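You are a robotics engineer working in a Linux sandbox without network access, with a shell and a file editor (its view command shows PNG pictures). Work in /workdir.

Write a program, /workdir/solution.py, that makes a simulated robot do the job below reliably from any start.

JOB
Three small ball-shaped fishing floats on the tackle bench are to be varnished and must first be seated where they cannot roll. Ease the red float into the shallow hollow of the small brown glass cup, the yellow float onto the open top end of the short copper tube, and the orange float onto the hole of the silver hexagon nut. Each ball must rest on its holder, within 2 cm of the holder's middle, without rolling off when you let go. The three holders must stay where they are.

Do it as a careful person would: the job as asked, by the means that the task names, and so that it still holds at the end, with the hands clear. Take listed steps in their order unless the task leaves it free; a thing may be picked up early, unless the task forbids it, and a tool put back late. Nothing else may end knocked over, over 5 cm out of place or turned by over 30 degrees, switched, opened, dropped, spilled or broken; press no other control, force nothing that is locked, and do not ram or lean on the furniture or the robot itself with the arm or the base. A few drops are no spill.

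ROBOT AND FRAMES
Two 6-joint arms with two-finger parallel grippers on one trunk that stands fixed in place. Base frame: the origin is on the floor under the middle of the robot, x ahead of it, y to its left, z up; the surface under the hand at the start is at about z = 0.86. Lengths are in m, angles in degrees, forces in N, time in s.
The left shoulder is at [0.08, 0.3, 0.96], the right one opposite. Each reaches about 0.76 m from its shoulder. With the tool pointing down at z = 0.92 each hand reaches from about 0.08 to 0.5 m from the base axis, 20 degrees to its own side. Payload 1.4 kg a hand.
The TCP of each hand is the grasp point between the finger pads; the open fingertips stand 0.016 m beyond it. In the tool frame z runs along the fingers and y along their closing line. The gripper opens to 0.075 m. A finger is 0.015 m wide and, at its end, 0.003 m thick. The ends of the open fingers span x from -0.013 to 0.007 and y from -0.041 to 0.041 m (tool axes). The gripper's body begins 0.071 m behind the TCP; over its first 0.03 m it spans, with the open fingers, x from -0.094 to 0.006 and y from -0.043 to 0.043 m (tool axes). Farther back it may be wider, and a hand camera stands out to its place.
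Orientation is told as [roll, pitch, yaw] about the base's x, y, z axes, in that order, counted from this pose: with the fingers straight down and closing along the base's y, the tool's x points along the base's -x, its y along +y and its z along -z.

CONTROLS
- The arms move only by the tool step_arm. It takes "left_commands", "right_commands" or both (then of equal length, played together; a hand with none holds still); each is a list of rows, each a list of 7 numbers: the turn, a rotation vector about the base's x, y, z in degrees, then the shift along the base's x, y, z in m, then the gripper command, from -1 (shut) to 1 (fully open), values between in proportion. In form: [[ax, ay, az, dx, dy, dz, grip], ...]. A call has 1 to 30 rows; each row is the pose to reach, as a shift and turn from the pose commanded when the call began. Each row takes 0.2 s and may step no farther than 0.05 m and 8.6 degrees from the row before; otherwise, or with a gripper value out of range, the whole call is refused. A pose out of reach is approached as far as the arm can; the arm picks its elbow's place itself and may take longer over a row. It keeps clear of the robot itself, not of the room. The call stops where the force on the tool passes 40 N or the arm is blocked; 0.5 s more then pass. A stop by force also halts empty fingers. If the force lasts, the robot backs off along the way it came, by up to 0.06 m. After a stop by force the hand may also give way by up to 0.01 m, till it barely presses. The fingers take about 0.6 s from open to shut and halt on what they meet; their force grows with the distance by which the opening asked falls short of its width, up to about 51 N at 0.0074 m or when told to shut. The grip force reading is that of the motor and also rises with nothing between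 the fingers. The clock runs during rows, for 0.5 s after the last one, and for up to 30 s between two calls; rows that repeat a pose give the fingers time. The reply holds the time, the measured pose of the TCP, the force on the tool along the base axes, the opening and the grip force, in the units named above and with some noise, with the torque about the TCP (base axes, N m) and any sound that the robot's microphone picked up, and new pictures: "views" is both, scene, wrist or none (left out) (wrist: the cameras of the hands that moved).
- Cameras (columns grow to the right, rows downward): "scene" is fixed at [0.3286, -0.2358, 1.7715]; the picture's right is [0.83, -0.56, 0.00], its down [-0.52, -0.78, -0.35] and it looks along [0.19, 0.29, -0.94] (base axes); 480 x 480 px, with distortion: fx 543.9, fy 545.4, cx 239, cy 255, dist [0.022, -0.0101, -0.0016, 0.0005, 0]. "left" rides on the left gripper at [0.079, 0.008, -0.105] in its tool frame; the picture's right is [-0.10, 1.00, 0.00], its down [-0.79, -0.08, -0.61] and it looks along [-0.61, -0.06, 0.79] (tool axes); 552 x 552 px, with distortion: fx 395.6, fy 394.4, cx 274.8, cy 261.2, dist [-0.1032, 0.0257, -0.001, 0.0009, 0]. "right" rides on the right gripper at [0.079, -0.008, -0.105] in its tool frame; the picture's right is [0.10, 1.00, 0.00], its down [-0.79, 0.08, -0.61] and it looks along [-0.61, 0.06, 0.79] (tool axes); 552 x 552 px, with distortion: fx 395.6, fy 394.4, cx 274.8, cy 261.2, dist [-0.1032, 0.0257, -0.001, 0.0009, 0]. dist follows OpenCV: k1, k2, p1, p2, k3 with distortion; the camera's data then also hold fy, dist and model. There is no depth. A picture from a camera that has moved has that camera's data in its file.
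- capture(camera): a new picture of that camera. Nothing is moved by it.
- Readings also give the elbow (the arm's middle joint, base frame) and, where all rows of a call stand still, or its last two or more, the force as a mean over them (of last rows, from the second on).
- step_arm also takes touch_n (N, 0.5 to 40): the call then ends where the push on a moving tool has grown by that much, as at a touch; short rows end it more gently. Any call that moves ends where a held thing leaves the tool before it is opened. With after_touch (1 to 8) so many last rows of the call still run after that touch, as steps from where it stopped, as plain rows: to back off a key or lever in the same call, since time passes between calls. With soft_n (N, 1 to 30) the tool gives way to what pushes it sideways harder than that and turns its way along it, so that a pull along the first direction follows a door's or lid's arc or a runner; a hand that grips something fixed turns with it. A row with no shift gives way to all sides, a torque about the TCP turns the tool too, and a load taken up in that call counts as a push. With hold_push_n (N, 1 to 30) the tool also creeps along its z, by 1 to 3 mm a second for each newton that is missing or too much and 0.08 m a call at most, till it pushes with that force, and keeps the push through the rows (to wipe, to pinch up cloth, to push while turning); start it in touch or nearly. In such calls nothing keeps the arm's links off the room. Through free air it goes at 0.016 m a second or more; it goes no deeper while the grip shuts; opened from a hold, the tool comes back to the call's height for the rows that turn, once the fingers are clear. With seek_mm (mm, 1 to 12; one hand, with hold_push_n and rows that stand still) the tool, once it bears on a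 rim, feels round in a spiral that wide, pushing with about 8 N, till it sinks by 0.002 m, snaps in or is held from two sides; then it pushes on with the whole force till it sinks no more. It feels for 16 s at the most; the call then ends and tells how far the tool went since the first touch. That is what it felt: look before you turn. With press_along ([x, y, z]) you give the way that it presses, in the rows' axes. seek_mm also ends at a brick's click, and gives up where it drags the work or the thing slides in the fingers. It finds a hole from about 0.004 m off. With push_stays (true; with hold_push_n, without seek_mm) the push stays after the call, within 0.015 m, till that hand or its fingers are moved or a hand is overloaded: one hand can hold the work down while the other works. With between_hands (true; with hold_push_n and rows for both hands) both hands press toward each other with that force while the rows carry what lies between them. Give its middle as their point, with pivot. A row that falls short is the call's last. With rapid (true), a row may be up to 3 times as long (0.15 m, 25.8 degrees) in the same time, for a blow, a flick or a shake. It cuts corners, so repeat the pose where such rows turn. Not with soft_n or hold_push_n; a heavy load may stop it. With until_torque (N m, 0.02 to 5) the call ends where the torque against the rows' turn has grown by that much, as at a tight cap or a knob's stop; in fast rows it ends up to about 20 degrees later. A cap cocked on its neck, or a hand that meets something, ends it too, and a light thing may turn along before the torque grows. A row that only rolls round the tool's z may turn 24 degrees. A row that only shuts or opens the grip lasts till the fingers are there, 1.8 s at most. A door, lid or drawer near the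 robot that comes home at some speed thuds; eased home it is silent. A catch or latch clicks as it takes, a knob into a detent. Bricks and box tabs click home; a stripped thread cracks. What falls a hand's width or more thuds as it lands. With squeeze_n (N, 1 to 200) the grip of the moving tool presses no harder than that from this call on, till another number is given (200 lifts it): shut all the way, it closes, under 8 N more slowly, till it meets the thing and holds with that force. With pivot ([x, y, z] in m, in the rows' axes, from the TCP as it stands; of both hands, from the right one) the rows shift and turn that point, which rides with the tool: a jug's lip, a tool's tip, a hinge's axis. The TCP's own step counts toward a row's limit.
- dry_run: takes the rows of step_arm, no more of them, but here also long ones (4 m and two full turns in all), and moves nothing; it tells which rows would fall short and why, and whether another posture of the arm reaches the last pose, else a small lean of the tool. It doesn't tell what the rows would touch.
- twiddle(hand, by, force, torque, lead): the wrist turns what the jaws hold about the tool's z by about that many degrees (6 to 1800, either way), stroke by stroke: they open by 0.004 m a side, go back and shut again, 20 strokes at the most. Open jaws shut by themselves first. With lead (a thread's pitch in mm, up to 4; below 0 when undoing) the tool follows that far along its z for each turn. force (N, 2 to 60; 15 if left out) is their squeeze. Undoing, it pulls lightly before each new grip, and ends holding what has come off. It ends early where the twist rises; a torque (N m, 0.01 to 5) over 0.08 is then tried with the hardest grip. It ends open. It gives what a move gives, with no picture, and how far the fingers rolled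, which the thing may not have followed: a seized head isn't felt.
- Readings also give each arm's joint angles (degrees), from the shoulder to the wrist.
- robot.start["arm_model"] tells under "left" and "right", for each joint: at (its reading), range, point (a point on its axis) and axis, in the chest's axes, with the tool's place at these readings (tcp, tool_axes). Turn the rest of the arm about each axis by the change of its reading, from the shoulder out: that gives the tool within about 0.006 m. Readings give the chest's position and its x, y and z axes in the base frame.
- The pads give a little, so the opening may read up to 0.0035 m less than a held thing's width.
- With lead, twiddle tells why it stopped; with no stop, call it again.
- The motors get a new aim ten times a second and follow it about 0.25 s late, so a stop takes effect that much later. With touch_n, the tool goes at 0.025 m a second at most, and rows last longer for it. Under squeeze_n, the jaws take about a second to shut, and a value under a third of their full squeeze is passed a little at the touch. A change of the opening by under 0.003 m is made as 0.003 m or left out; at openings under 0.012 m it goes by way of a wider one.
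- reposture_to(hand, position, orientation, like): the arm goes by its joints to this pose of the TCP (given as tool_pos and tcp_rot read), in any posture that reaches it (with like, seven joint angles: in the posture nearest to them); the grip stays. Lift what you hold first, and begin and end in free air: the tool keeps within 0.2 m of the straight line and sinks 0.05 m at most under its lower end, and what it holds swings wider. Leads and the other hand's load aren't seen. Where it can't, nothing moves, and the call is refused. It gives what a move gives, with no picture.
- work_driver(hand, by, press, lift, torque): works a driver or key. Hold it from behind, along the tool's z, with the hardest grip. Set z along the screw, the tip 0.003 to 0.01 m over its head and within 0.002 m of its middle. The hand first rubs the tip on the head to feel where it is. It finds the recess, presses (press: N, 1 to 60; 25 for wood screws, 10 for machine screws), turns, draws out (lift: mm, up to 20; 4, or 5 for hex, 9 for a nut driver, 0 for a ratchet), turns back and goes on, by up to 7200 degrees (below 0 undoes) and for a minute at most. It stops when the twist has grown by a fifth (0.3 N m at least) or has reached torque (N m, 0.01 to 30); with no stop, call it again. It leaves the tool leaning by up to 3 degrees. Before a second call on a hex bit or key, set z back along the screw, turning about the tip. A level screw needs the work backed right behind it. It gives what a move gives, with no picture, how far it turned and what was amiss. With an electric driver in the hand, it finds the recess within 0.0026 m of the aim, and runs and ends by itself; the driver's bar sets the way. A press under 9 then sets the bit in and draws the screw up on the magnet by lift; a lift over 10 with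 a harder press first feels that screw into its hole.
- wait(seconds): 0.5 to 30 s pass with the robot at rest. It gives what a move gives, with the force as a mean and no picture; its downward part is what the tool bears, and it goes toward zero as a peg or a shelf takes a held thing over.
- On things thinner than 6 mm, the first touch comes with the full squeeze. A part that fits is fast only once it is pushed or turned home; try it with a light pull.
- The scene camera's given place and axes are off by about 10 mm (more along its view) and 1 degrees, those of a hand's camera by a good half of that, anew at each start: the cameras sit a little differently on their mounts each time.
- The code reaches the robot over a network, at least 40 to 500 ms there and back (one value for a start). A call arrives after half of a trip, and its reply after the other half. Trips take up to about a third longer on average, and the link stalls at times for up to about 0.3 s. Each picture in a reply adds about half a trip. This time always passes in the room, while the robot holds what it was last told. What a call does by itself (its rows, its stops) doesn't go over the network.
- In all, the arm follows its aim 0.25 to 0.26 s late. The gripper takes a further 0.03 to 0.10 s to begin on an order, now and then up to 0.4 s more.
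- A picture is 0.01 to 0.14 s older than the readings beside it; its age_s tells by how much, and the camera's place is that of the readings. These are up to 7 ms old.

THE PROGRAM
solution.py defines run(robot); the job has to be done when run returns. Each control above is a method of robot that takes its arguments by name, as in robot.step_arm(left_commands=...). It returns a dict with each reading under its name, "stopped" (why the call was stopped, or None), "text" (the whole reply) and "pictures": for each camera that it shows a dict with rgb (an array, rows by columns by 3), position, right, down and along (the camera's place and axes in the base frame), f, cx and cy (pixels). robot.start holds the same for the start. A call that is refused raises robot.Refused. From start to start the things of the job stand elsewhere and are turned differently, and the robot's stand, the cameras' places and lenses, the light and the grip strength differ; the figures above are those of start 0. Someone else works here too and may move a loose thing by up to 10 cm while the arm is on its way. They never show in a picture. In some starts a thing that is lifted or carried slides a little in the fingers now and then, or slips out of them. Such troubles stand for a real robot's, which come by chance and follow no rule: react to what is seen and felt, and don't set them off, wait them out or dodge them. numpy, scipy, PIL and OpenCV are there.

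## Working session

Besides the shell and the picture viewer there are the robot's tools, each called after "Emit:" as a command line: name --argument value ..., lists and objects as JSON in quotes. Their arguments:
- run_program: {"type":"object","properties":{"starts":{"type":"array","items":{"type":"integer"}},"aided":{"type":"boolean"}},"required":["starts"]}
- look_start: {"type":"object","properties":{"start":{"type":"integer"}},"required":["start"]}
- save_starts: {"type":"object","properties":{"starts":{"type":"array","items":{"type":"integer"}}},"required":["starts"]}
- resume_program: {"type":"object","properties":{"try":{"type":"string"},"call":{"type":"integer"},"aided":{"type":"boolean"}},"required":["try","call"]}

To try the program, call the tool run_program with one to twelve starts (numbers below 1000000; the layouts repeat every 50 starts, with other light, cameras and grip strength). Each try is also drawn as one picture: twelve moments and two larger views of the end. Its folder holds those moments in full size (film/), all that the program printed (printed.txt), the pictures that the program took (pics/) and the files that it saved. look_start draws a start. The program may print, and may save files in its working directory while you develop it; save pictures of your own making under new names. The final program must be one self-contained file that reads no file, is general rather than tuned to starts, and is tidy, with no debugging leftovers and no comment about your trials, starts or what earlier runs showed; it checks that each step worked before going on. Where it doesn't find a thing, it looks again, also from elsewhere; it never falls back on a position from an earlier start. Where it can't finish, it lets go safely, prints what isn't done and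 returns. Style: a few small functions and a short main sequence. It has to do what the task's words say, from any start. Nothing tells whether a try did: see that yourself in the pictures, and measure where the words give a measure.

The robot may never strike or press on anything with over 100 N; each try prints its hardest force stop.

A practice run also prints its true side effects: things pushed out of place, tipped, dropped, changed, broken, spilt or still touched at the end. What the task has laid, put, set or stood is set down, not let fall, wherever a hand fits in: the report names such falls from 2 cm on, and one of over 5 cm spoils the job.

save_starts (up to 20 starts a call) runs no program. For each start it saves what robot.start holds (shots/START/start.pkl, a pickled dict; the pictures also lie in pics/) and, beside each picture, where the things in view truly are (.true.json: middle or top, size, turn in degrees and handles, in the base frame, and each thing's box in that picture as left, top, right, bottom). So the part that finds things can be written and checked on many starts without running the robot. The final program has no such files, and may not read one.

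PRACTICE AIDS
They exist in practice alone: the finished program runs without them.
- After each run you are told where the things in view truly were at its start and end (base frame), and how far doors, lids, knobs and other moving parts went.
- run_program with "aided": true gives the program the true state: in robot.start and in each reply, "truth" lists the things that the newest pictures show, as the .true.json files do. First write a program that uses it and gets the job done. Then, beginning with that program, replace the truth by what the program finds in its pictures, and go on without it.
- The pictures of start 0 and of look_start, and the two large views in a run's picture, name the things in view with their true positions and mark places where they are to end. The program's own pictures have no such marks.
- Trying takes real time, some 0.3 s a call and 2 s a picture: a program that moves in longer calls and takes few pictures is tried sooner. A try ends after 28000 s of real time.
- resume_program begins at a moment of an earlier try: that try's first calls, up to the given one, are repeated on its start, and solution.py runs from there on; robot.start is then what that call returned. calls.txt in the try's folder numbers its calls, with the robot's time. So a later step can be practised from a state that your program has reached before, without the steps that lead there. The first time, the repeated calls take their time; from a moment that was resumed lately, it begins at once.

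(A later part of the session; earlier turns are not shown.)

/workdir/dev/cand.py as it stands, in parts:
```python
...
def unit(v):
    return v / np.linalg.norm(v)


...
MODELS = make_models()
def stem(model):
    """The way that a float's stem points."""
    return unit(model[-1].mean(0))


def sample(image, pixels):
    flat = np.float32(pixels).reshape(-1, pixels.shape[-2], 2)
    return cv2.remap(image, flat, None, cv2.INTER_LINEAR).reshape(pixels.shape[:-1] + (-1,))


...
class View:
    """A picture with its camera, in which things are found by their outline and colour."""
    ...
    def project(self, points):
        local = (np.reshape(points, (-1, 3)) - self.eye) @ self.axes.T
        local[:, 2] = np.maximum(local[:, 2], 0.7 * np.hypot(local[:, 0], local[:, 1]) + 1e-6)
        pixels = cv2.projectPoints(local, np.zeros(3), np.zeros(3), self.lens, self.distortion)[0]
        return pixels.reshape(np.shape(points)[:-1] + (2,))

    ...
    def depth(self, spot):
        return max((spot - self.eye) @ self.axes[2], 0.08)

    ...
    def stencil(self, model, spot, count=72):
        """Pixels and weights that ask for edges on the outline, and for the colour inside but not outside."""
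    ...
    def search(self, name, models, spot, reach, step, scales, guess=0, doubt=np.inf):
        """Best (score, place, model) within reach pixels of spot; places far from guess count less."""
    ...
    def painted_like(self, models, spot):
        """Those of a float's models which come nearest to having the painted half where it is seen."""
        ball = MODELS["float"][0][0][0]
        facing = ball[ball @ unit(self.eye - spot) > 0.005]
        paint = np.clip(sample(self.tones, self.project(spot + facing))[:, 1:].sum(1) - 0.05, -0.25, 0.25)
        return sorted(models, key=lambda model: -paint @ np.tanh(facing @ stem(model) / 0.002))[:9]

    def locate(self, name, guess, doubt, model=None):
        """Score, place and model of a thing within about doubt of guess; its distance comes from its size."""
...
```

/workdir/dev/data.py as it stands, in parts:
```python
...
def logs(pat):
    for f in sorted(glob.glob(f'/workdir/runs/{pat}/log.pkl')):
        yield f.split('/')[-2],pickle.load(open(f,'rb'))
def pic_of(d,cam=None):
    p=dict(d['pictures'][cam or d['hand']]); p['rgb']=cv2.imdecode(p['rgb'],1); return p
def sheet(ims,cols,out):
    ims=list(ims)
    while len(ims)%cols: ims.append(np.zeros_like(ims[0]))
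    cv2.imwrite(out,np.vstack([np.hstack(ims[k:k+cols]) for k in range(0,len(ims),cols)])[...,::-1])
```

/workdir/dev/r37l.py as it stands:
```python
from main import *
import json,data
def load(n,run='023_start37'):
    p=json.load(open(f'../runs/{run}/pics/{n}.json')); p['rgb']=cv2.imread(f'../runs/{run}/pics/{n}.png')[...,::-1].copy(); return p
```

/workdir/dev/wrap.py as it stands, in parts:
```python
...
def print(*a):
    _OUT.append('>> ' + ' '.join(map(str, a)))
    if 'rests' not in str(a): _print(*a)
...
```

```bash
cd /workdir && ls runs | tail -15 && cat runs/043_start23/out.txt | head -150; cat dev/wrap.py
```

```text
038_start40
039_start40
040_start40
041_start40
042_start40
043_start22
043_start23
043_start40
043_start43
043_start48
043_start49
043_start66
043_start72
043_start73
043_start99
1 wake l [0.3057, 0.2978, 0.972] miss [-0.4  0.  -4.6] w0.075 F[0.3, -0.4, -2.3] 
2 wake/park l [0.288, 0.4283, 0.9912] miss [-2.  -1.7  1.2] w0.075 F[-0.2, -1.5, -1.9] 
3 wake r [0.3972, -0.3022, 0.9699] miss [-0.7  0.4 -5.5] w0.075 F[-0.1, 0.1, -2.2] 
4 wake/park r [0.2907, -0.4312, 0.9948] miss [ 0.7 -1.2  4.8] w0.075 F[2.0, -0.2, 1.2] 
    survey {'red': [0.532, 0.027, 0.876], 'cup': [0.714, 0.014, 0.872], 'yellow': [0.428, 0.09, 0.876], 'tube': [0.671, 0.265, 0.894], 'orange': [0.478, -0.2, 0.876], 'nut': [0.704, -0.148, 0.87]} seated set() shift [0. 0. 0.] clutter 1064
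    plan red cost 15.1 left (h-15 l52) (h-29 l56)
6 stand_off l [0.4257, 0.0602, 0.9623] miss [-0.2  4.2  1.4] w0.075 F[-3.8, 4.2, -1.1] 
    locate red 1.56 moved [  2.1 -12.8   3.2]
    skew [0. 0. 0.] mount [ 7.7 -2.1 -0.5] [-0.93  0.25  0.26]
    plan red cost 19.8 left (h-16 l52) (h-29 l56)
7 stand_off l [0.4315, 0.0437, 0.9672] miss [ 3.  -1.4  3.1] w0.075 F[-2.0, 3.1, -0.4] 
    locate red 1.53 moved [-5.1  0.7  0. ]
    skew [0. 0. 0.] mount [ 7.7 -1.7 -0.9] [-0.93  0.25  0.26]
8 pick_up/close_in/descend/advance l [0.4653, 0.0333, 0.9465] miss [-3.5  0.5 -0.8] w0.058 F[-3.9, 2.2, -0.1] 
    locate red 1.64 moved [-0.   2.3 -0.5]
    skew [0. 0. 0.] mount [ 7.7 -1.7 -0.9] [-0.93  0.25  0.26]
9 pick_up/close_in/descend/advance l [0.4948, 0.0264, 0.915] miss [-1.6 -0.6  0.1] w0.058 F[-4.5, 1.8, 0.1] 
    locate red 0.12 moved [-2.7 -5.7 -0.5]
>> Setback: the left hand's camera does not see the red float
10 withdraw/clear_away/rise l [0.4992, 0.024, 0.9484] miss [ 2.7 -1.4 -8.7] w0.058 F[2.5, -1.5, -0.7] 
11 withdraw/clear_away/park l [0.292, 0.4301, 0.9981] miss [2.  0.1 8.1] w0.075 F[-1.1, -1.6, -1.3] 
    survey {'cup': [0.714, 0.014, 0.872], 'tube': [0.671, 0.265, 0.894], 'nut': [0.704, -0.148, 0.87], 'red': [0.467, 0.077, 0.876], 'yellow': [0.428, 0.09, 0.876], 'orange': [0.478, -0.2, 0.876]} seated set() shift [-0.003 -0.012  0.003] clutter 1063
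    plan red cost 38.5 right (h97 l54) (h20 l56)
    plan red cost 23.8 right (h97 l36) (h27 l36)
    plan red cost 18.7 left (h-30 l52) (h-30 l56)
13 stand_off r [0.4789, -0.0518, 0.9667] miss [ 1.  -2.6  2.8] w0.075 F[-6.1, -2.1, -2.2] 
    locate red 1.49 moved [-4.8 10.4 13.3]
    skew [0. 0. 0.] mount [  9.1   4.4 -10.8] [-0. -0.  1.]
    plan red cost 33.2 left (h16 l54) (h-29 l56)
    plan red cost 18.6 left (h-54 l34) (h-50 l34)
    plan red cost 13.6 left (h-40 l52) (h-29 l56)
14 withdraw/clear_away/park r [0.2876, -0.425, 0.9881] miss [-2.4  5.  -1.9] w0.075 F[-1.0, 1.7, -0.7] 
15 stand_off l [0.3465, 0.0476, 0.9764] miss [-2.3  3.5 -0.8] w0.075 F[-2.3, 4.5, -2.2] 
    locate red 1.26 moved [ 32.1  -5.3 -10.2]
    skew [0. 0. 0.] mount [ 7.4 -1.8 -0.5] [-0.97  0.    0.26]
>> Setback: the red float is not where it was
16 withdraw/clear_away/park l [0.2913, 0.4273, 0.9907] miss [ 1.3 -2.7  0.7] w0.075 F[-3.7, -1.4, -2.0] 
    survey {'cup': [0.714, 0.014, 0.872], 'tube': [0.671, 0.265, 0.894], 'nut': [0.704, -0.148, 0.87], 'red': [0.467, 0.077, 0.876], 'yellow': [0.428, 0.09, 0.876], 'orange': [0.478, -0.2, 0.876]} seated set() shift [-0.008 -0.002  0.016] clutter 1064
    plan red cost 33.2 left (h16 l54) (h-29 l56)
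    plan red cost 18.6 left (h-54 l34) (h-50 l34)
    plan red cost 13.6 left (h-40 l52) (h-29 l56)
18 stand_off l [0.3487, 0.0455, 0.9781] miss [-0.1  1.4  0.9] w0.075 F[0.2, 3.7, -0.9] 
    locate red 1.27 moved [29.2 -7.1 -9.4]
    skew [0. 0. 0.] mount [ 7.3 -1.6 -0.4] [-1.  0.  0.]
    plan red cost 49.6 left (h7 l54) (h-29 l58)
    plan red cost 21.7 right (h96 l42) (h26 l42)
    plan red cost 31.6 left (h2 l52) (h-29 l58)
19 stand_off l [0.3763, 0.0518, 0.9665] miss [ 1.8 -2.9 -1.3] w0.075 F[1.4, -4.1, 1.1] 
    locate red 1.31 moved [ 5.2 -3.9 -1.3]
    skew [0. 0. 0.] mount [ 7.2 -1.5 -0.5] [-0.93  0.25  0.26]
20 pick_up/close_in/descend/advance l [0.426, 0.0599, 0.9501] miss [-4.5  3.3  0.4] w0.058 F[-3.2, 1.5, -0.8] 
    locate red 1.32 moved [ 3.6 -1.3 -4. ]
    skew [0. 0. 0.] mount [ 7.2 -1.5 -0.5] [-0.93  0.25  0.26]
21 pick_up/close_in/descend/advance l [0.4627, 0.0578, 0.9141] miss [ 0.  -0.8  0.5] w0.058 F[-5.5, 3.4, -0.9] 
    locate red 0.97 moved [ 0.9 -3.7  1.6]
>> Setback: the left hand's camera does not see the red float
22 withdraw/clear_away/rise l [0.4665, 0.0541, 0.952] miss [ 1.9 -2.5 -7.7] w0.058 F[1.5, -1.6, -1.0] 
23 withdraw/clear_away/park l [0.2919, 0.4303, 0.9981] miss [1.9 0.3 8.1] w0.075 F[-3.2, -2.2, -2.3] 
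    survey {'cup': [0.714, 0.014, 0.872], 'tube': [0.671, 0.265, 0.894], 'nut': [0.704, -0.148, 0.87], 'red': [0.467, 0.077, 0.876], 'yellow': [0.428, 0.09, 0.876], 'orange': [0.478, -0.2, 0.876]} seated set() shift [ 0.027 -0.013  0.006] clutter 1064
    plan red cost 55.9 right (h95 l54) (h19 l58)
    plan red cost 25.2 right (h15 l34) (h25 l34)
    plan red cost 36.4 left (h-28 l54) (h-29 l58)
25 stand_off r [0.5059, -0.0548, 0.9683] miss [ 2.5 -4.6  1.8] w0.075 F[-7.6, -1.7, -3.2] 
    locate red 1.38 moved [-34.1   7.8  12.7]
    skew [0. 0. 0.] mount [  9.3   4.6 -10.7] [-0. -0.  1.]
>> Setback: the red float is not where it was
26 withdraw/clear_away/park r [0.288, -0.4248, 0.9874] miss [-2.   5.2 -2.6] w0.075 F[-2.4, 1.9, -1.9] 
    survey {'cup': [0.714, 0.014, 0.872], 'tube': [0.671, 0.265, 0.894], 'nut': [0.704, -0.148, 0.87], 'red': [0.467, 0.077, 0.876], 'yellow': [0.428, 0.09, 0.876], 'orange': [0.479, -0.2, 0.876]} seated set() shift [ 0.027 -0.013  0.006] clutter 1064
    plan red cost 55.9 right (h95 l54) (h19 l58)
    plan red cost 25.2 right (h15 l34) (h25 l34)
    plan red cost 36.4 left (h-28 l54) (h-29 l58)
28 stand_off r [0.5046, -0.0548, 0.9693] miss [ 1.2 -4.6  2.8] w0.075 F[-6.4, -1.2, -2.0] 
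    locate red 1.32 moved [-34.3  10.3  12.4]
    skew [0. 0. 0.] mount [  9.2   4.5 -10.6] [-0. -0.  1.]
    plan red cost 33.9 left (h-55 l50) (h-29 l56)
    plan red cost 18.7 left (h-55 l34) (h-50 l34)
    plan red cost 13.9 left (h-40 l52) (h-29 l56)
29 withdraw/clear_away/park r [0.2888, -0.4252, 0.9869] miss [-1.2  4.8 -3.1] w0.075 F[-2.6, 2.0, -1.3] 
30 stand_off l [0.396, 0.1634, 0.9782] miss [-1.5  2.9 -1.1] w0.075 F[-4.0, 1.4, -0.6] 
    locate red 1.62 moved [  3.1  -8.9 -18.9]
    skew [0. 0. 0.] mount [ 7.1 -1.7 -0.7] [-0.68  0.68  0.26]
31 pick_up/close_in/descend/advance l [0.4241, 0.1163, 0.9421] miss [-1.5 -0.1 -1.4] w0.058 F[-3.6, 2.0, -0.2] 
    locate red 1.68 moved [-2.5  0.2  1.4]
    skew [0. 0. 0.] mount [ 7.1 -1.7 -0.7] [-0.68  0.68  0.26]
32 pick_up/close_in/descend/advance l [0.4406, 0.0938, 0.9152] miss [0.7 0.5 2.2] w0.058 F[-3.1, 1.9, 0.6] 
    locate red 1.63 moved [-1.6  1.6  0.6]
    skew [0. 0. 0.] mount [ 7.1 -1.7 -0.7] [-0.68  0.68  0.26]
33 pick_up/close_in/descend/advance l [0.4504, 0.0797, 0.9033] miss [ 3.1 -2.7  6.8] w0.058 F[-2.9, 1.9, 1.6] 
    locate red 1.50 moved [ 0.5 -1.1  0.1]
34 pick_up/close_in/descend/advance l [0.4571, 0.0729, 0.8931] miss [ 4.9 -2.2  5.5] w0.058 F[0.1, 1.2, 2.6] 
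    locate red 1.04 moved [-0.9  1.4  0.2]
35 pick_up/close_in/descend/advance l [0.4584, 0.0684, 0.8875] miss [ 3.6 -3.   5.2] w0.058 F[0.9, -0.6, 4.0] 
    locate red 1.08 moved [ 3.7 -5.  -1.6]
36 pick_up/close_in/descend/advance l [0.4587, 0.0675, 0.8866] miss [ 3.4 -3.2  4.7] w0.058 F[1.0, -0.1, 4.4] 
    locate red 1.15 moved [-0.2  1.  -0.6]
    MISS red 7.1
    locate red 1.15 moved [-1.6  2.4 -0.4]
37 pick_up/set_fingers l [0.4575, 0.0719, 0.8816] miss [-1.2  4.4 -5. ] w0.032 F[-0.4, 0.6, 4.2] 
38 pick_up/rise l [0.4522, 0.0731, 0.9306] miss [-11.    4.5 -23.6] w0.032 F[0.6, -0.7, -1.8] 
    locate red 1.08 moved [ 1.9 -3.1  1.1]
    hold [ 1.5 -0.   4.8]
39 pick_up/rise l [0.4517, 0.0723, 0.9546] miss [-1.3 -0.3  0. ] w0.032 F[1.4, -1.4, -1.8] 
    locate red 1.18 moved [ 2.2 -3.1  0.2]
    hold [1.8 0.2 5.1]
40 seat_float/stand_off l [0.6029, 0.0598, 0.9829] miss [-0.8 -1.5 10. ] w0.032 F[-6.4, 2.5, -1.0] 
    locate red 1.17 moved [ 4.  -2.9  0.5]
    hold [ 1.7 -0.1  4.9]
    locate cup 1.83 moved [2.7 1.  4.4]
    locate cup 2.04 moved [ 1.3  0.2 -0.9]
    skew [-2.3  0.4  3.6] mount [ 7.1 -1.7 -0.7] 
41 seat_float/close_in/descend/advance l [0.6604, 0.0533, 0.9592] miss [-0.6  0.9 -1.1] w0.032 F[-7.0, 2.1, -0.8] 
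    locate red 1.15 moved [ 2.3 -1.1  0.7]
    hold [1.3 0.1 4.7]
    locate cup 2.17 moved [ 1.  -5.3 -0.4]
    locate cup 2.20 moved [ 0. -0.  0.]
    skew [-2.4  0.4  3.7] mount [ 7.1 -1.7 -0.7] 
42 seat_float/close_in/descend/advance l [0.6885, 0.0314, 0.9311] miss [3.  2.4 3.6] w0.032 F[-6.5, 2.9, 0.0] 
    locate red 0.98 moved [ 3.1 -2.1  0.3]
    hold [ 1.4 -0.2  4.8]
    locate cup 2.18 moved [-3.6 -4.4  0.6]
    locate cup 2.20 moved [-0.1 -0.3  0.1]
    skew [-2.4  0.4  3.7] mount [ 7.1 -1.7 -0.7] 
43 seat_float/close_in/descend/advance l [0.6945, 0.0145, 0.9105] miss [ 0.1 -0.6 -0.7] w0.032 F[-16.2, 6.8, -1.7] 
    locate red 1.06 moved [ 3.6 -1.3  0.4]
    hold [1.5 0.6 4.9]
    locate cup 2.03 moved [-0.5 -0.8  0.2]
44 seat_float/close_in/descend/advance l [0.7006, 0.0092, 0.9034] miss [0.4 0.3 0.9] w0.032 F[-15.4, 7.7, -0.7] 
    locate red 1.15 moved [ 3.  -2.6  0.9]
    hold [ 1.2 -0.1  4.6]
    locate cup 1.85 moved [-0.7 -1.2  0.1]
45 seat_float/close_in/descend/advance l [0.7043, 0.0059, 0.8976] miss [0.5 0.2 0.6] w0.032 F[-6.9, 4.1, -0.6] 
    locate red 1.31 moved [ 3.8 -2.   0.4]
    hold [0.9 0.1 5.2]
    locate cup 2.25 moved [ 0.3 -0.6  0.2]
    MISS cup 1.1
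46 seat_float/let_go/set_fingers l [0.7037, 0.0063, 0.8942] miss [-0.6  0.4 -3.4] w0.050 F[-7.1, 2.0, -1.1] 
47 withdraw/clear_away/rise l [0.7065, 0.0047, 0.9632] miss [ 0.1 -0.4 -6.6] w0.050 F[-3.5, 0.3, -0.9] 
48 withdraw/clear_away l [0.4968, 0.1138, 0.977] miss [-1.3 -2.8 -1.2] w0.050 F[5.2, -2.4, 0.6] 
49 withdraw/clear_away/park l [0.2897, 0.4284, 0.9933] miss [-0.3 -1.6  3.3] w0.075 F[-0.5, -1.9, -1.2] 
    survey {'cup': [0.714, 0.014, 0.872], 'tube': [0.671, 0.265, 0.894], 'nut': [0.704, -0.148, 0.87], 'red': [0.72, 0.016, 0.876], 'yellow': [0.44, 0.109, 0.876], 'orange': [0.478, -0.2, 0.876]} seated {'red'} shift [-0.002  0.     0.004] clutter 1059
    plan yellow cost 3.7 left (h-2 l40) (h2 l40)
51 stand_off l [0.3492, 0.1178, 0.968] miss [-3.9  5.8 -1.9] w0.075 F[-1.2, 2.4, -1.0] 
    locate yellow 1.94 moved [ 0.2 -5.8 -2.5]
    locate yellow 1.97 moved [-0.   0.2  0. ]
    skew [-1.2  0.7  2.7] mount [ 7.5 -1.8 -0.6] [-0. -0.  1.]
    plan yellow cost 3.5 left (h-3 l40) (h1 l40)
52 stand_off l [0.3542, 0.1049, 0.9681] miss [ 1.4 -0.4  0.7] w0.075 F[-1.9, 3.2, -0.3] 
    locate yellow 1.99 moved [-1.3 -0.7  0.3]
    locate yellow 1.99 moved [-0.8 -0.2  0.4]
    skew [-1.4  1.8  2.9] mount [ 7.5 -2.1 -0.7] [-0. -0.  1.]


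# ---- practice-only logging
import pickle, sys
_run = run
_LOG, _OUT = [], []
def _note(*a): _LOG[-1][1].setdefault('notes', []).append(a)
class _Proxy:
    def __init__(s, r): s.r = r; s.Refused = r.Refused; s.start = r.start; s.keep('start', r.start)
    def keep(s, tag, rep):
        d = {k: v for k, v in rep.items() if k not in ('pictures', 'arm_model')}
        d['pictures'] = {c: dict(p, rgb=cv2.imencode('.png', p['rgb'])[1]) for c, p in (rep.get('pictures') or {}).items()}
        _LOG.append((tag, d)); return rep
    def __getattr__(s, n):
        def call(**kw):
            f = sys._getframe(1); names = []; loc = f.f_locals
            while f.f_code.co_name not in ('run',):
                if f.f_code.co_name not in ('worked', 'new', '<genexpr>', 'transfer', 'move'): names.append(f.f_code.co_name)
                f = f.f_back
            rep = s.keep('/'.join(names[::-1]), getattr(s.r, n)(**kw))
            h = 'left' if 'left_commands' in kw else 'right' if 'right_commands' in kw else None
            _LOG[-1][1]['hand'] = h
            if h:
                a = loc['self']; _LOG[-1][1]['state'] = dict(aim=np.array(loc['tcp']), hold=a.hold.copy(), skew=a.skew.copy(), mount=a.mount.copy(), colour=a.colour)
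                _OUT.append('%d %s %s %s miss %s w%.3f F%s %s' % (len(_LOG) - 1, _LOG[-1][0], h[0], rep[h + '_tool_pos'], np.round((rep[h + '_tool_pos'] - loc['tcp']) * 1000, 1), rep[h + '_grip_width'], rep[h + '_wrist_force'], rep['stopped'] or ''))
            return rep
        return call
def _spy(owner, name, show):
    old = getattr(owner, name) if owner else globals()[name]
    def new(*a, **k):
        r = old(*a, **k); t = show(r, *a)
        if t: _OUT.append('    ' + t)
        return r
    if owner: setattr(owner, name, new)
    else: globals()[name] = new
def _ang(R): return '(h%.0f l%.0f)' % (np.degrees(np.arctan2(R[1, 2], R[0, 2])), np.degrees(np.arccos(-R[2, 2]))) if R is not None else ''
def _loc(r, v, n, g, d, *a):
    _note('loc', n, r[0], r[1], v.eye.copy(), v.axes.copy(), np.array(g), d, r[2]); return 'locate %s %.2f moved %s' % (n, r[0], np.round((r[1] - g) * 1000, 1))
_spy(View, 'locate', _loc)
_spy(Bench, 'survey', lambda r, b: 'survey %s seated %s shift %s clutter %d' % ({n: p.round(3).tolist() for n, p in b.places.items()}, b.seated, b.shift.round(3), len(b.clutter)))
_spy(Arm, 'see', lambda r, a, n, *x: 'skew %s mount %s %s' % (Rotation.from_matrix(a.skew).as_rotvec(degrees=True).round(1), np.round(a.mount * 1000, 1), stem(r[1]).round(2) if n in HOLDER else ''))
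_spy(Arm, 'track_float', lambda r, a: 'hold %s' % np.round(a.hold * 1000, 1))
_spy(None, 'best_transfer', lambda r, *a: 'plan %s cost %.1f %s %s %s' % (a[2], r[0], r[1] and r[1].hand, _ang(r[2]), _ang(r[3])))
_spy(None, 'descend', lambda r, a, n, *x: 'MISS %s %.1f' % (n, r[1] * 1000))
_print = print
def print(*a):
    _OUT.append('>> ' + ' '.join(map(str, a)))
    if 'rests' not in str(a): _print(*a)
def run(robot):
    try: _run(_Proxy(robot))
    finally:
        pickle.dump(_LOG, open('log.pkl', 'wb')); open('out.txt', 'w').write('\n'.join(_OUT))
```

```bash
cd /workdir && cat dev/ly.py; cat dev/p4.py; ls dev; ls runs/043_start23 runs/043_start23/pics | head -80
```

```text
import main,cand,data,json,cv2,sys,numpy as np
from r37l import load
cases=[]
for n,px in [('098_left',(261,143)),('101_left',(278,162)),('102_left',(273,221)),('109_right',(307,101)),('110_right',(274,104))]:
    p=load(n); v=main.View(p); cases.append((n,p,None,'red',v.at_height(v.eye+v.rays(np.array([px],float))[0],0.876),0.055))
for run,ks in [('013_start3',(45,46,47)),('014_start10',(75,76,77)),('014_start18',(41,42,43)),('016_start17',(6,28)),('024_start37',(97,98,99))]:
    L=next(data.logs(run))[1]
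    for k in ks:
        nt=next(x for x in L[k][1]['notes'] if x[0]=='loc'); cases.append((f'{run}:{k}',data.pic_of(L[k][1]),nt,nt[1],nt[6],nt[7]))
ims=[]
for n,p,nt,name,g,doubt in cases:
    out=[]
    for M in (main,cand):
        v=M.View(p)
        if nt: v.eye,v.axes=nt[4],nt[5]
        s,spot,m=v.locate(name,g,doubt); out.append('%.2f %s %s'%(s,spot.round(3),M.stem(m).round(2)))
    print(n,name,' | '.join(out))
    pix,w=v.stencil(m,spot); im=np.pad(p['rgb'],((70,70),(70,70),(0,0))); c=v.project(spot).astype(int)+70
    im=cv2.resize(im[c[1]-70:c[1]+70,c[0]-70:c[0]+70],(350,350))
    for q in pix[:72]: cv2.circle(im,tuple(int(x) for x in (q+70-c+70.5)*2.5),1,(0,255,0),-1)
    ims.append(im)
data.sheet(ims,5,'v.png')
# per placement: truth before/after release; and event list
import sys,glob,pickle,numpy as np
from scipy.spatial.transform import Rotation as R
np.set_printoptions(precision=1,suppress=True,linewidth=220,formatter={'float':lambda v:'%4.1f'%v})
H={'cup':('caster cup',.888),'tube':('copper coupler',.910),'nut':('hex nut',.886)}
A=[]; V='-v' in sys.argv
for pat in [a for a in sys.argv[1:] if a!='-v']:
  for f in sorted(glob.glob(f'/workdir/runs/{pat}/log.pkl')):
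    L=pickle.load(open(f,'rb')); name=f.split('/')[-2][4:]; T0={}
    for tag,d in L:
        for t in d.get('truth',[]):
            if 'centre' in t: T0.setdefault(t['name'],np.array(t['centre']))
    for i,(tag,d) in enumerate(L):
        for t in d.get('truth',[]):
            if 'centre' in t: T0[t['name']]=np.array(t['centre'])
        if 'seat_float/let_go' in tag and 'still' not in L[i+1][0] and 'let_go' not in L[i+1][0]:
            h=d['hand']; k=max(j for j in range(i) if 'close_in' in L[j][0]); p=L[k][1]; tcp=np.array(p[h+'_tool_pos'])
            hol=min(H,key=lambda n:np.linalg.norm((T0[H[n][0]]-tcp)[:2])); c=T0[H[hol][0]].copy(); c[2]=H[hol][1]
            ax=R.from_euler('xyz',p[h+'_tcp_rot'],degrees=True).as_matrix()@np.diag([-1,1,-1.])
            o=ax[:,2]*[1,1,0]; o/=np.linalg.norm(o); B=np.array([o,np.cross([0,0,1],o),[0,0,1]])
            def bob(d):
                t=min((t for t in d['truth'] if t['name']=='bobber'),key=lambda t:np.linalg.norm(np.array(t['centre'])-c)); return B@(np.array(t['centre'])-c)*1000,t['tilt']
            a,ta=bob(p); b,tb=bob(d); miss=B@(tcp-p['state']['aim'])*1000
            legs=sum('close_in' in L[j][0] for j in range(k-6,k+1))
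            A.append(np.r_[a,miss,b])
            if V or np.hypot(*b[:2])>5 or abs(a[2])>3: print(name.ljust(8),i,h[0],hol.ljust(4),'lean %.0f'%np.degrees(np.arccos(-ax[2,2])),'legs',legs,'miss',miss,'held',a,'tilt',ta,'creep',B@(np.array(d[h+'_tool_pos'])-tcp)*1000,'end',b,tb)
A=np.array(A); print(len(A),'held|miss|end mean',A.mean(0),'sd',A.std(0))
T.npy
a.png
b.png
c.png
cache_0.pkl
cache_1.pkl
cache_10.pkl
cache_11.pkl
cache_12.pkl
cache_13.pkl
cache_14.pkl
cache_15.pkl
cache_16.pkl
cache_17.pkl
cache_18.pkl
cache_19.pkl
cache_2.pkl
cache_20.pkl
cache_21.pkl
cache_22.pkl
cache_23.pkl
cache_24.pkl
cache_25.pkl
cache_26.pkl
cache_27.pkl
cache_28.pkl
cache_29.pkl
cache_3.pkl
cache_30.pkl
cache_31.pkl
cache_32.pkl
cache_33.pkl
cache_34.pkl
cache_35.pkl
cache_36.pkl
cache_37.pkl
cache_38.pkl
cache_39.pkl
cache_4.pkl
cache_5.pkl
cache_6.pkl
cache_7.pkl
cache_8.pkl
cache_9.pkl
cam.py
cand.py
data.py
drift.py
e1.py
e2.py
e3.py
e4.py
ends.py
exp1.py
exp4.py
exp5.py
f1.py
fit.py
g1.py
g2.py
g3.py
g4.py
g5.py
g6.py
head.py
kin.py
land.py
lsheet.py
ly.py
m0.png
m1.png
main.py
main_v1.py
main_v2.py
main_v3.py
main_v4.py
main_v5.py
mosaic.py
nudge.py
occ.pkl
occ.py
opt.py
p1.py
p2.py
p3.py
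p4.py
pl.py
pl2.py
q1.py
q2.py
r1.py
r37.py
r37l.py
r4.py
r5.py
reach.py
replay.py
res1.pkl
res2.pkl
res4.pkl
s1.py
s2.py
s3.py
scene.py
sd.py
see.py
sheet.py
show.py
slide.py
slides.py
srch.pkl
srch.py
srch2.py
tr.py
trk.py
up.py
v.png
v.py
v2.py
v3.py
v4.py
v5.py
walk.py
wrap.py
x_blind.py
x_cam.py
x_creep.py
x_faults.py
x_peek.py
x_probe.py
x_rel.py
x_search.py
x_step.py
z1.py
runs/043_start23:
calls.txt
film
film.png
log.pkl
out.txt
pics
printed.txt
solution.py

runs/043_start23/pics:
000_left.json
000_left.png
000_right.json
000_right.png
000_scene.json
000_scene.png
001_left.json
001_left.png
002_left.json
002_left.png
003_right.json
003_right.png
005_right.json
005_right.png
006_scene.json
006_scene.png
007_left.json
007_left.png
009_left.json
009_left.png
010_left.json
010_left.png
012_left.json
012_left.png
016_scene.json
016_scene.png
017_right.json
017_right.png
021_left.json
021_left.png
024_scene.json
024_scene.png
025_left.json
025_left.png
027_left.json
027_left.png
029_left.json
029_left.png
030_left.json
030_left.png
034_scene.json
034_scene.png
035_right.json
035_right.png
039_scene.json
039_scene.png
040_right.json
040_right.png
044_left.json
044_left.png
045_left.json
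045_left.png
047_left.json
047_left.png
048_left.json
048_left.png
049_left.json
049_left.png
050_left.json
050_left.png
051_left.json
051_left.png
054_left.json
054_left.png
055_left.json
055_left.png
057_left.json
057_left.png
058_left.json
```

```bash
cd /workdir/dev && cat data.py && cat > ub.py <<'EOF'
# upright vs lying model scores against truth
import cand as M,data,sys,glob,pickle,numpy as np,cv2
rows=[]
for pat in sys.argv[2:]:
  for name,L in data.logs(pat):
    for k,(tag,d) in enumerate(L):
        if not tag.startswith('stand_off') or 'truth' not in d: continue
        nts=[x for x in d.get('notes',[]) if x[0]=='loc' and x[1] in M.HOLDER]
        if not nts or len(nts[0])<8: continue
        nt=nts[0]
        bobs=[t for t in d['truth'] if t['name']=='bobber']
        if not bobs: continue
        t=min(bobs,key=lambda t:np.linalg.norm(np.array(t['centre'])-nt[3]))
        if np.linalg.norm(np.array(t['centre'])-nt[3])>0.05: continue
        v=M.View(data.pic_of(d)); v.eye,v.axes=nt[4],nt[5]
        n,g,doubt=nt[1],nt[6],nt[7]
        angle=min(doubt/v.depth(g),0.28); scales=np.exp(np.linspace(-angle,angle,2*int(angle/0.025)+3))
        rough,exact=M.MODELS['float']
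        _,spot,_=v.search(n,rough,g,v.lens[0,0]*angle,1.5,scales,g,doubt)
        res=[]
        for ms in (exact[:1],v.painted_like(exact[1:],spot)):
            s,sp,m=v.search(n,ms,spot,5,1,np.linspace(0.92,1.08,9),g,doubt); res.append((s,sp,M.stem(m)))
        ball=M.MODELS['float'][0][0][0]; facing=ball[ball@M.unit(v.eye-spot)>0.005]
        paint=np.clip(M.sample(v.tones,v.project(spot+facing))[:,1:].sum(1)-0.05,-0.25,0.25)
        pl=[paint@np.tanh(facing@r[2]/0.002)/len(paint)/0.25 for r in res]
        rows.append((name,k,n,t['tilt'],res[0][0],res[1][0],pl[0],pl[1],res[1][2]))
        if t['tilt']>20 or res[1][0]>res[0][0]-0.05: print(name,k,n,'tilt',t['tilt'],'up %.2f lying %.2f'%(res[0][0],res[1][0]),'paint %.2f %.2f'%tuple(pl),res[1][2].round(2),flush=True)
pickle.dump(rows,open(sys.argv[1],'wb')); print(len(rows))
EOF
export OMP_NUM_THREADS=1; ls ../runs/*/log.pkl | cut -d/ -f3 | cut -d_ -f1 | uniq -c | tr '\n' ';'
```

```text
import pickle,glob,cv2,numpy as np
def logs(pat):
    for f in sorted(glob.glob(f'/workdir/runs/{pat}/log.pkl')):
        yield f.split('/')[-2],pickle.load(open(f,'rb'))
def pic_of(d,cam=None):
    p=dict(d['pictures'][cam or d['hand']]); p['rgb']=cv2.imdecode(p['rgb'],1); return p
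def sheet(ims,cols,out):
    ims=list(ims)
    while len(ims)%cols: ims.append(np.zeros_like(ims[0]))
    cv2.imwrite(out,np.vstack([np.hstack(ims[k:k+cols]) for k in range(0,len(ims),cols)])[...,::-1])
      3 005;      9 006;      4 007;      1 011;      8 012;      2 013;     11 014;      1 015;      6 016;     10 017;      3 018;      5 019;      2 020;      2 021;      1 024;      7 028;      4 030;     10 043;
```

```bash
cd /workdir/dev && export OMP_NUM_THREADS=1; (python ub.py u1.pkl '043_*' '030_*' '028_*' '024_*' '021_*' '020_*' > u1.txt 2>&1 &) ; python ub.py u2.pkl '01[2-9]_*' > u2.txt 2>&1; sleep 20; cat u1.txt u2.txt
```

```text
043_start23 6 red tilt 0 up 1.50 lying 1.54 paint 0.71 0.46 [-0.93  0.25  0.26]
043_start23 7 red tilt 0 up 1.50 lying 1.54 paint 0.74 0.48 [-0.93  0.25  0.26]
043_start23 15 red tilt 0 up 1.18 lying 1.25 paint 0.13 0.69 [-0.97  0.    0.26]
043_start23 18 red tilt 0 up 1.17 lying 1.27 paint 0.16 0.61 [-1.  0.  0.]
043_start23 19 red tilt 0 up 1.20 lying 1.29 paint -0.08 0.42 [-0.93  0.25  0.26]
043_start23 25 red tilt 0 up 1.38 lying 1.36 paint 0.67 0.45 [-0.   -0.97  0.26]
043_start23 28 red tilt 0 up 1.29 lying 1.25 paint 0.58 0.52 [-0.   -0.97  0.26]
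043_start23 30 red tilt 0 up 1.58 lying 1.60 paint 0.56 0.43 [-0.68  0.68  0.26]
043_start23 72 orange tilt 0 up 1.33 lying 1.52 paint 0.84 0.56 [-0.97  0.    0.26]
043_start23 73 orange tilt 0 up 1.30 lying 1.53 paint 0.84 0.55 [-0.93  0.25  0.26]
043_start40 8 red tilt 0 up 1.38 lying 1.41 paint 0.73 0.31 [-0.71 -0.71  0.  ]
043_start48 12 yellow tilt 0 up 1.64 lying 1.60 paint 0.76 0.67 [-0.93  0.25  0.26]
043_start49 6 red tilt 0 up 1.37 lying 1.43 paint 0.47 0.46 [-0.48  0.84  0.26]
043_start49 28 yellow tilt 0 up 1.40 lying 1.43 paint 0.63 0.48 [-0.87  0.5   0.  ]
043_start72 47 orange tilt 0 up 1.62 lying 1.63 paint 0.85 0.58 [-0.93 -0.25  0.26]
043_start72 48 orange tilt 0 up 1.68 lying 1.64 paint 0.85 0.56 [-0.93 -0.25  0.26]
043_start73 6 red tilt 0 up 1.60 lying 1.59 paint 0.70 0.49 [-0.93  0.25  0.26]
043_start73 49 orange tilt 0 up 1.54 lying 1.72 paint 0.84 0.55 [-0.97  0.    0.26]
043_start73 50 orange tilt 0 up 1.52 lying 1.69 paint 0.81 0.51 [-0.93 -0.25  0.26]
043_start99 6 red tilt 0 up 1.45 lying 1.51 paint 0.54 0.58 [-0.48  0.84  0.26]
043_start99 13 red tilt 0 up 1.32 lying 1.44 paint 0.39 0.51 [-0.48  0.84  0.26]
043_start99 14 red tilt 0 up 1.70 lying 1.72 paint 0.58 0.67 [-0.68  0.68  0.26]
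030_start140 6 red tilt 0 up 1.44 lying 1.47 paint 0.76 0.37 [-0.71 -0.71  0.  ]
030_start140 52 orange tilt 0 up 1.29 lying 1.45 paint 0.77 0.48 [-0.93 -0.25  0.26]
030_start140 53 orange tilt 0 up 1.52 lying 1.63 paint 0.80 0.56 [-0.84 -0.48  0.26]
030_start140 64 orange tilt 90 up 1.42 lying 2.11 paint -0.09 0.75 [ 0.5  -0.87  0.  ]
030_start140 65 orange tilt 90 up 1.44 lying 2.21 paint -0.15 0.73 [ 0.5  -0.87  0.  ]
030_start40 8 red tilt 0 up 1.46 lying 1.45 paint 0.75 0.30 [-0.71 -0.71  0.  ]
030_start40 50 orange tilt 0 up 1.50 lying 1.54 paint 0.86 0.53 [-0.97  0.    0.26]
030_start49 6 red tilt 0 up 1.34 lying 1.39 paint 0.52 0.32 [-0.48  0.84  0.26]
030_start49 28 yellow tilt 0 up 1.43 lying 1.40 paint 0.62 0.47 [-0.87  0.5   0.  ]
030_start90 14 red tilt 0 up 1.69 lying 1.81 paint 0.71 0.57 [-0.93 -0.25  0.26]
028_start118 41 yellow tilt 90 up 1.41 lying 1.88 paint -0.60 0.88 [ 0.84 -0.48 -0.26]
028_start118 42 yellow tilt 90 up 1.25 lying 1.78 paint -0.59 0.98 [ 0.84 -0.48 -0.26]
028_start118 55 yellow tilt 90 up 1.52 lying 1.84 paint 0.40 0.81 [-0.48  0.84  0.26]
028_start118 58 yellow tilt 90 up 1.40 lying 1.69 paint 0.06 0.74 [-0.97  0.26  0.  ]
028_start118 71 yellow tilt 90 up 1.63 lying 2.18 paint 0.43 0.86 [-0.84  0.48  0.26]
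028_start118 72 yellow tilt 90 up 1.65 lying 2.13 paint 0.39 0.84 [-0.93  0.25  0.26]
020_start102 33 red tilt 0 up 1.82 lying 1.80 paint 0.75 0.45 [-0.93 -0.25  0.26]
020_start102 34 red tilt 0 up 1.78 lying 1.76 paint 0.73 0.37 [-0.68 -0.68  0.26]
191
013_start3 30 yellow tilt 0 up 1.53 lying 1.54 paint 0.70 0.58 [-0.68  0.68  0.26]
013_start3 45 yellow tilt 90 up 1.26 lying 1.38 paint -0.41 0.51 [-0.87 -0.5   0.  ]
013_start3 46 yellow tilt 90 up 1.29 lying 1.53 paint -0.35 0.57 [-0.71 -0.71  0.  ]
013_start3 59 yellow tilt 90 up 1.37 lying 1.56 paint -0.27 0.64 [-0.5  -0.87  0.  ]
013_start3 60 yellow tilt 90 up 1.33 lying 1.66 paint -0.30 0.64 [-0.5  -0.87  0.  ]
014_start10 75 orange tilt 90 up 1.32 lying 1.67 paint 0.10 0.72 [-0.71 -0.71  0.  ]
014_start10 76 orange tilt 90 up 1.49 lying 1.81 paint 0.37 0.73 [-0.68 -0.68  0.26]
014_start16 12 yellow tilt 0 up 1.65 lying 1.63 paint 0.64 0.52 [-0.84  0.48  0.26]
014_start17 26 yellow tilt 0 up 1.54 lying 1.55 paint 0.43 0.55 [-0.84  0.48  0.26]
014_start18 41 yellow tilt 90 up 1.50 lying 1.87 paint -0.21 0.66 [-0.26  0.97  0.  ]
014_start18 42 yellow tilt 90 up 1.47 lying 1.86 paint -0.03 0.76 [-0.26  0.97  0.  ]
014_start19 65 orange tilt 30 up 0.39 lying 0.41 paint 0.27 0.18 [-0.71 -0.71  0.  ]
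014_start19 68 orange tilt 30 up 0.40 lying 0.42 paint 0.32 0.18 [-0.25 -0.93  0.26]
017_start57 30 yellow tilt 0 up 1.90 lying 1.85 paint 0.53 0.55 [-0.84  0.48  0.26]
236
```

```bash
cd /workdir/dev && export OMP_NUM_THREADS=1; cat > ub2.py <<'EOF'
import cand as M,data,sys,numpy as np,cv2
ims=[]
for run,ks in [('043_start23',(6,15,25,72)),('043_start40',(8,)),('043_start49',(6,28)),('043_start73',(49,)),('043_start99',(13,)),('030_start140',(52,)),('030_start90',(14,)),('043_start22',(6,))]:
    L=next(data.logs(run))[1]
    for k in ks:
        d=L[k][1]; nt=next(x for x in d['notes'] if x[0]=='loc'); p=data.pic_of(d)
        v=M.View(p); v.eye,v.axes=nt[4],nt[5]
        s,spot,m=v.locate(nt[1],nt[6],nt[7],M.MODELS['float'][1][0])
        print(run,k,nt[1],'%.2f'%s,'elev %.0f'%np.degrees(np.arcsin(M.unit(v.eye-spot)[2])),((spot-nt[6])*1000).round())
        pix,w=v.stencil(m,spot); im=np.pad(p['rgb'],((60,60),(60,60),(0,0))); c=v.project(spot).astype(int)+60
        im=cv2.resize(im[c[1]-60:c[1]+60,c[0]-60:c[0]+60],(360,360),interpolation=cv2.INTER_CUBIC)
        for q in pix[:72]: cv2.circle(im,tuple(int(x) for x in (q+60-c+60.5)*3),1,(0,255,0),-1)
        ims.append(im)
data.sheet(ims,4,'v.png')
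EOF
python ub2.py
```

```text
043_start23 6 red 1.53 elev 17 [ -0. -12.   4.]
043_start23 15 red 1.18 elev 17 [33. -6. -9.]
043_start23 25 red 1.38 elev 14 [-34.   8.  13.]
043_start23 72 orange 1.36 elev 27 [ 5. 10. -5.]
043_start40 8 red 1.43 elev 18 [-4. 22. 23.]
043_start49 6 red 1.39 elev 14 [  1. -11.  21.]
043_start49 28 yellow 1.42 elev 15 [ -1. -16.  22.]
043_start73 49 orange 1.57 elev 25 [2. 5. 4.]
043_start99 13 red 1.36 elev 14 [  5. -24.  31.]
030_start140 52 orange 1.33 elev 19 [ 4. 12. 24.]
030_start90 14 red 1.74 elev 21 [ 3. 24. 21.]
043_start22 6 red 2.11 elev 28 [15. -5.  6.]
```

View /workdir/dev/v.png

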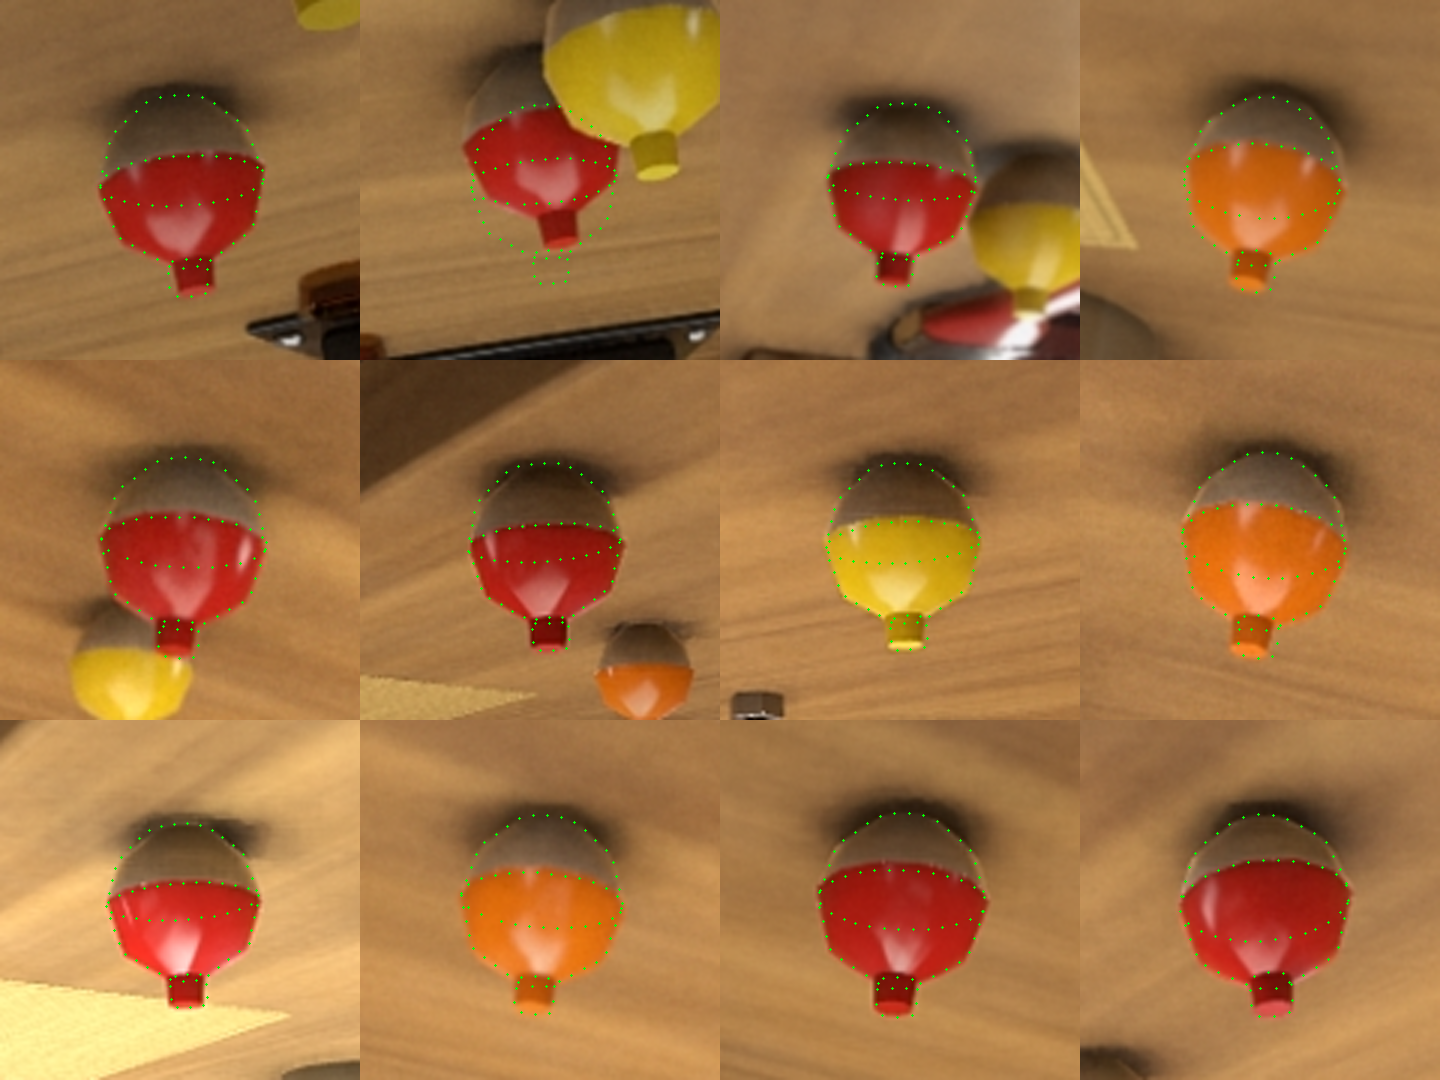

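```bash
cd /workdir/dev && export OMP_NUM_THREADS=1; cp cand.py main_v6.py; cat > ub3.py <<'EOF'
import cand as M,data,sys,glob,pickle,numpy as np,cv2
rows=[]
for pat in sys.argv[1:]:
  for name,L in data.logs(pat):
    for k,(tag,d) in enumerate(L):
        if not tag.startswith('stand_off') or 'truth' not in d: continue
        nts=[x for x in d.get('notes',[]) if x[0]=='loc' and x[1] in M.HOLDER]
        if not nts or len(nts[0])<8: continue
        nt=nts[0]
        bobs=[t for t in d['truth'] if t['name']=='bobber']
        if not bobs: continue
        t=min(bobs,key=lambda t:np.linalg.norm(np.array(t['centre'])-nt[3]))
        if np.linalg.norm(np.array(t['centre'])-nt[3])>0.05: continue
        v=M.View(data.pic_of(d)); v.eye,v.axes=nt[4],nt[5]
        n,g,doubt=nt[1],nt[6],nt[7]
        angle=min(doubt/v.depth(g),0.28); scales=np.exp(np.linspace(-angle,angle,2*int(angle/0.025)+3))
        rough,exact=M.MODELS['float']
        _,spot,_=v.search(n,rough,g,v.lens[0,0]*angle,1.5,scales,g,doubt)
        ball=M.MODELS['float'][0][0][0]; facing=ball[ball@M.unit(v.eye-spot)>0.005]
        paint=np.clip(4*M.sample(v.tones,v.project(spot+facing))[:,1:].sum(1)-0.2,-1,1)
        fit=np.array([np.mean(paint*np.tanh(facing@M.stem(m)/0.002)) for m in exact])
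        rows.append((t['tilt'],fit.max()-fit[0]))
        if t['tilt']>20 or fit.max()-fit[0]>0.12: print(name,k,n,'tilt',t['tilt'],'up %.2f best %.2f ninth %.2f'%(fit[0],fit.max()-fit[0],np.sort(fit)[-9]-fit[0]),flush=True)
print(len(rows))
EOF
(python ub3.py '043_*' '030_*' '028_*' '024_*' '021_*' '020_*' > u1.txt 2>&1 &) ; python ub3.py '01[2-9]_*' > u2.txt 2>&1; sleep 10; cat u1.txt u2.txt | sort -k5,5n
```

```text
014_start17 26 yellow tilt 0 up 0.43 best 0.13 ninth -0.02
016_start0 49 orange tilt 0 up 0.60 best 0.16 ninth -0.12
016_start0 50 orange tilt 0 up 0.54 best 0.17 ninth -0.10
016_start17 28 yellow tilt 0 up 0.34 best 0.16 ninth 0.04
016_start17 29 yellow tilt 0 up 0.51 best 0.12 ninth -0.09
016_start17 6 red tilt 0 up 0.50 best 0.17 ninth -0.01
016_start17 7 red tilt 0 up 0.55 best 0.14 ninth -0.11
028_start78 6 red tilt 0 up 0.55 best 0.13 ninth -0.05
028_start78 7 red tilt 0 up 0.57 best 0.13 ninth -0.12
030_start90 12 red tilt 0 up 0.62 best 0.13 ninth -0.10
030_start90 6 red tilt 0 up 0.60 best 0.13 ninth -0.10
030_start90 7 red tilt 0 up 0.62 best 0.12 ninth -0.11
043_start23 15 red tilt 0 up 0.13 best 0.56 ninth 0.46
043_start23 18 red tilt 0 up 0.16 best 0.54 ninth 0.43
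043_start23 19 red tilt 0 up -0.08 best 0.56 ninth 0.50
043_start66 33 yellow tilt 0 up 0.29 best 0.13 ninth 0.00
043_start66 34 yellow tilt 0 up 0.27 best 0.12 ninth 0.00
043_start99 13 red tilt 0 up 0.39 best 0.12 ninth 0.03
191
236
014_start19 65 orange tilt 30 up 0.27 best 0.00 ninth -0.14
014_start19 68 orange tilt 30 up 0.32 best 0.00 ninth -0.15
013_start3 45 yellow tilt 90 up -0.41 best 1.19 ninth 0.89
013_start3 46 yellow tilt 90 up -0.35 best 1.15 ninth 0.84
013_start3 59 yellow tilt 90 up -0.27 best 1.03 ninth 0.78
013_start3 60 yellow tilt 90 up -0.30 best 1.09 ninth 0.81
014_start10 75 orange tilt 90 up 0.10 best 0.62 ninth 0.40
014_start10 76 orange tilt 90 up 0.37 best 0.36 ninth 0.19
014_start18 41 yellow tilt 90 up -0.21 best 1.03 ninth 0.77
014_start18 42 yellow tilt 90 up -0.03 best 0.80 ninth 0.56
028_start118 41 yellow tilt 90 up -0.60 best 1.47 ninth 1.18
028_start118 42 yellow tilt 90 up -0.59 best 1.57 ninth 1.25
028_start118 55 yellow tilt 90 up 0.40 best 0.43 ninth 0.16
028_start118 58 yellow tilt 90 up 0.06 best 0.67 ninth 0.50
028_start118 71 yellow tilt 90 up 0.43 best 0.43 ninth 0.19
028_start118 72 yellow tilt 90 up 0.39 best 0.45 ninth 0.24
030_start140 64 orange tilt 90 up -0.09 best 0.84 ninth 0.61
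030_start140 65 orange tilt 90 up -0.15 best 0.90 ninth 0.68
```

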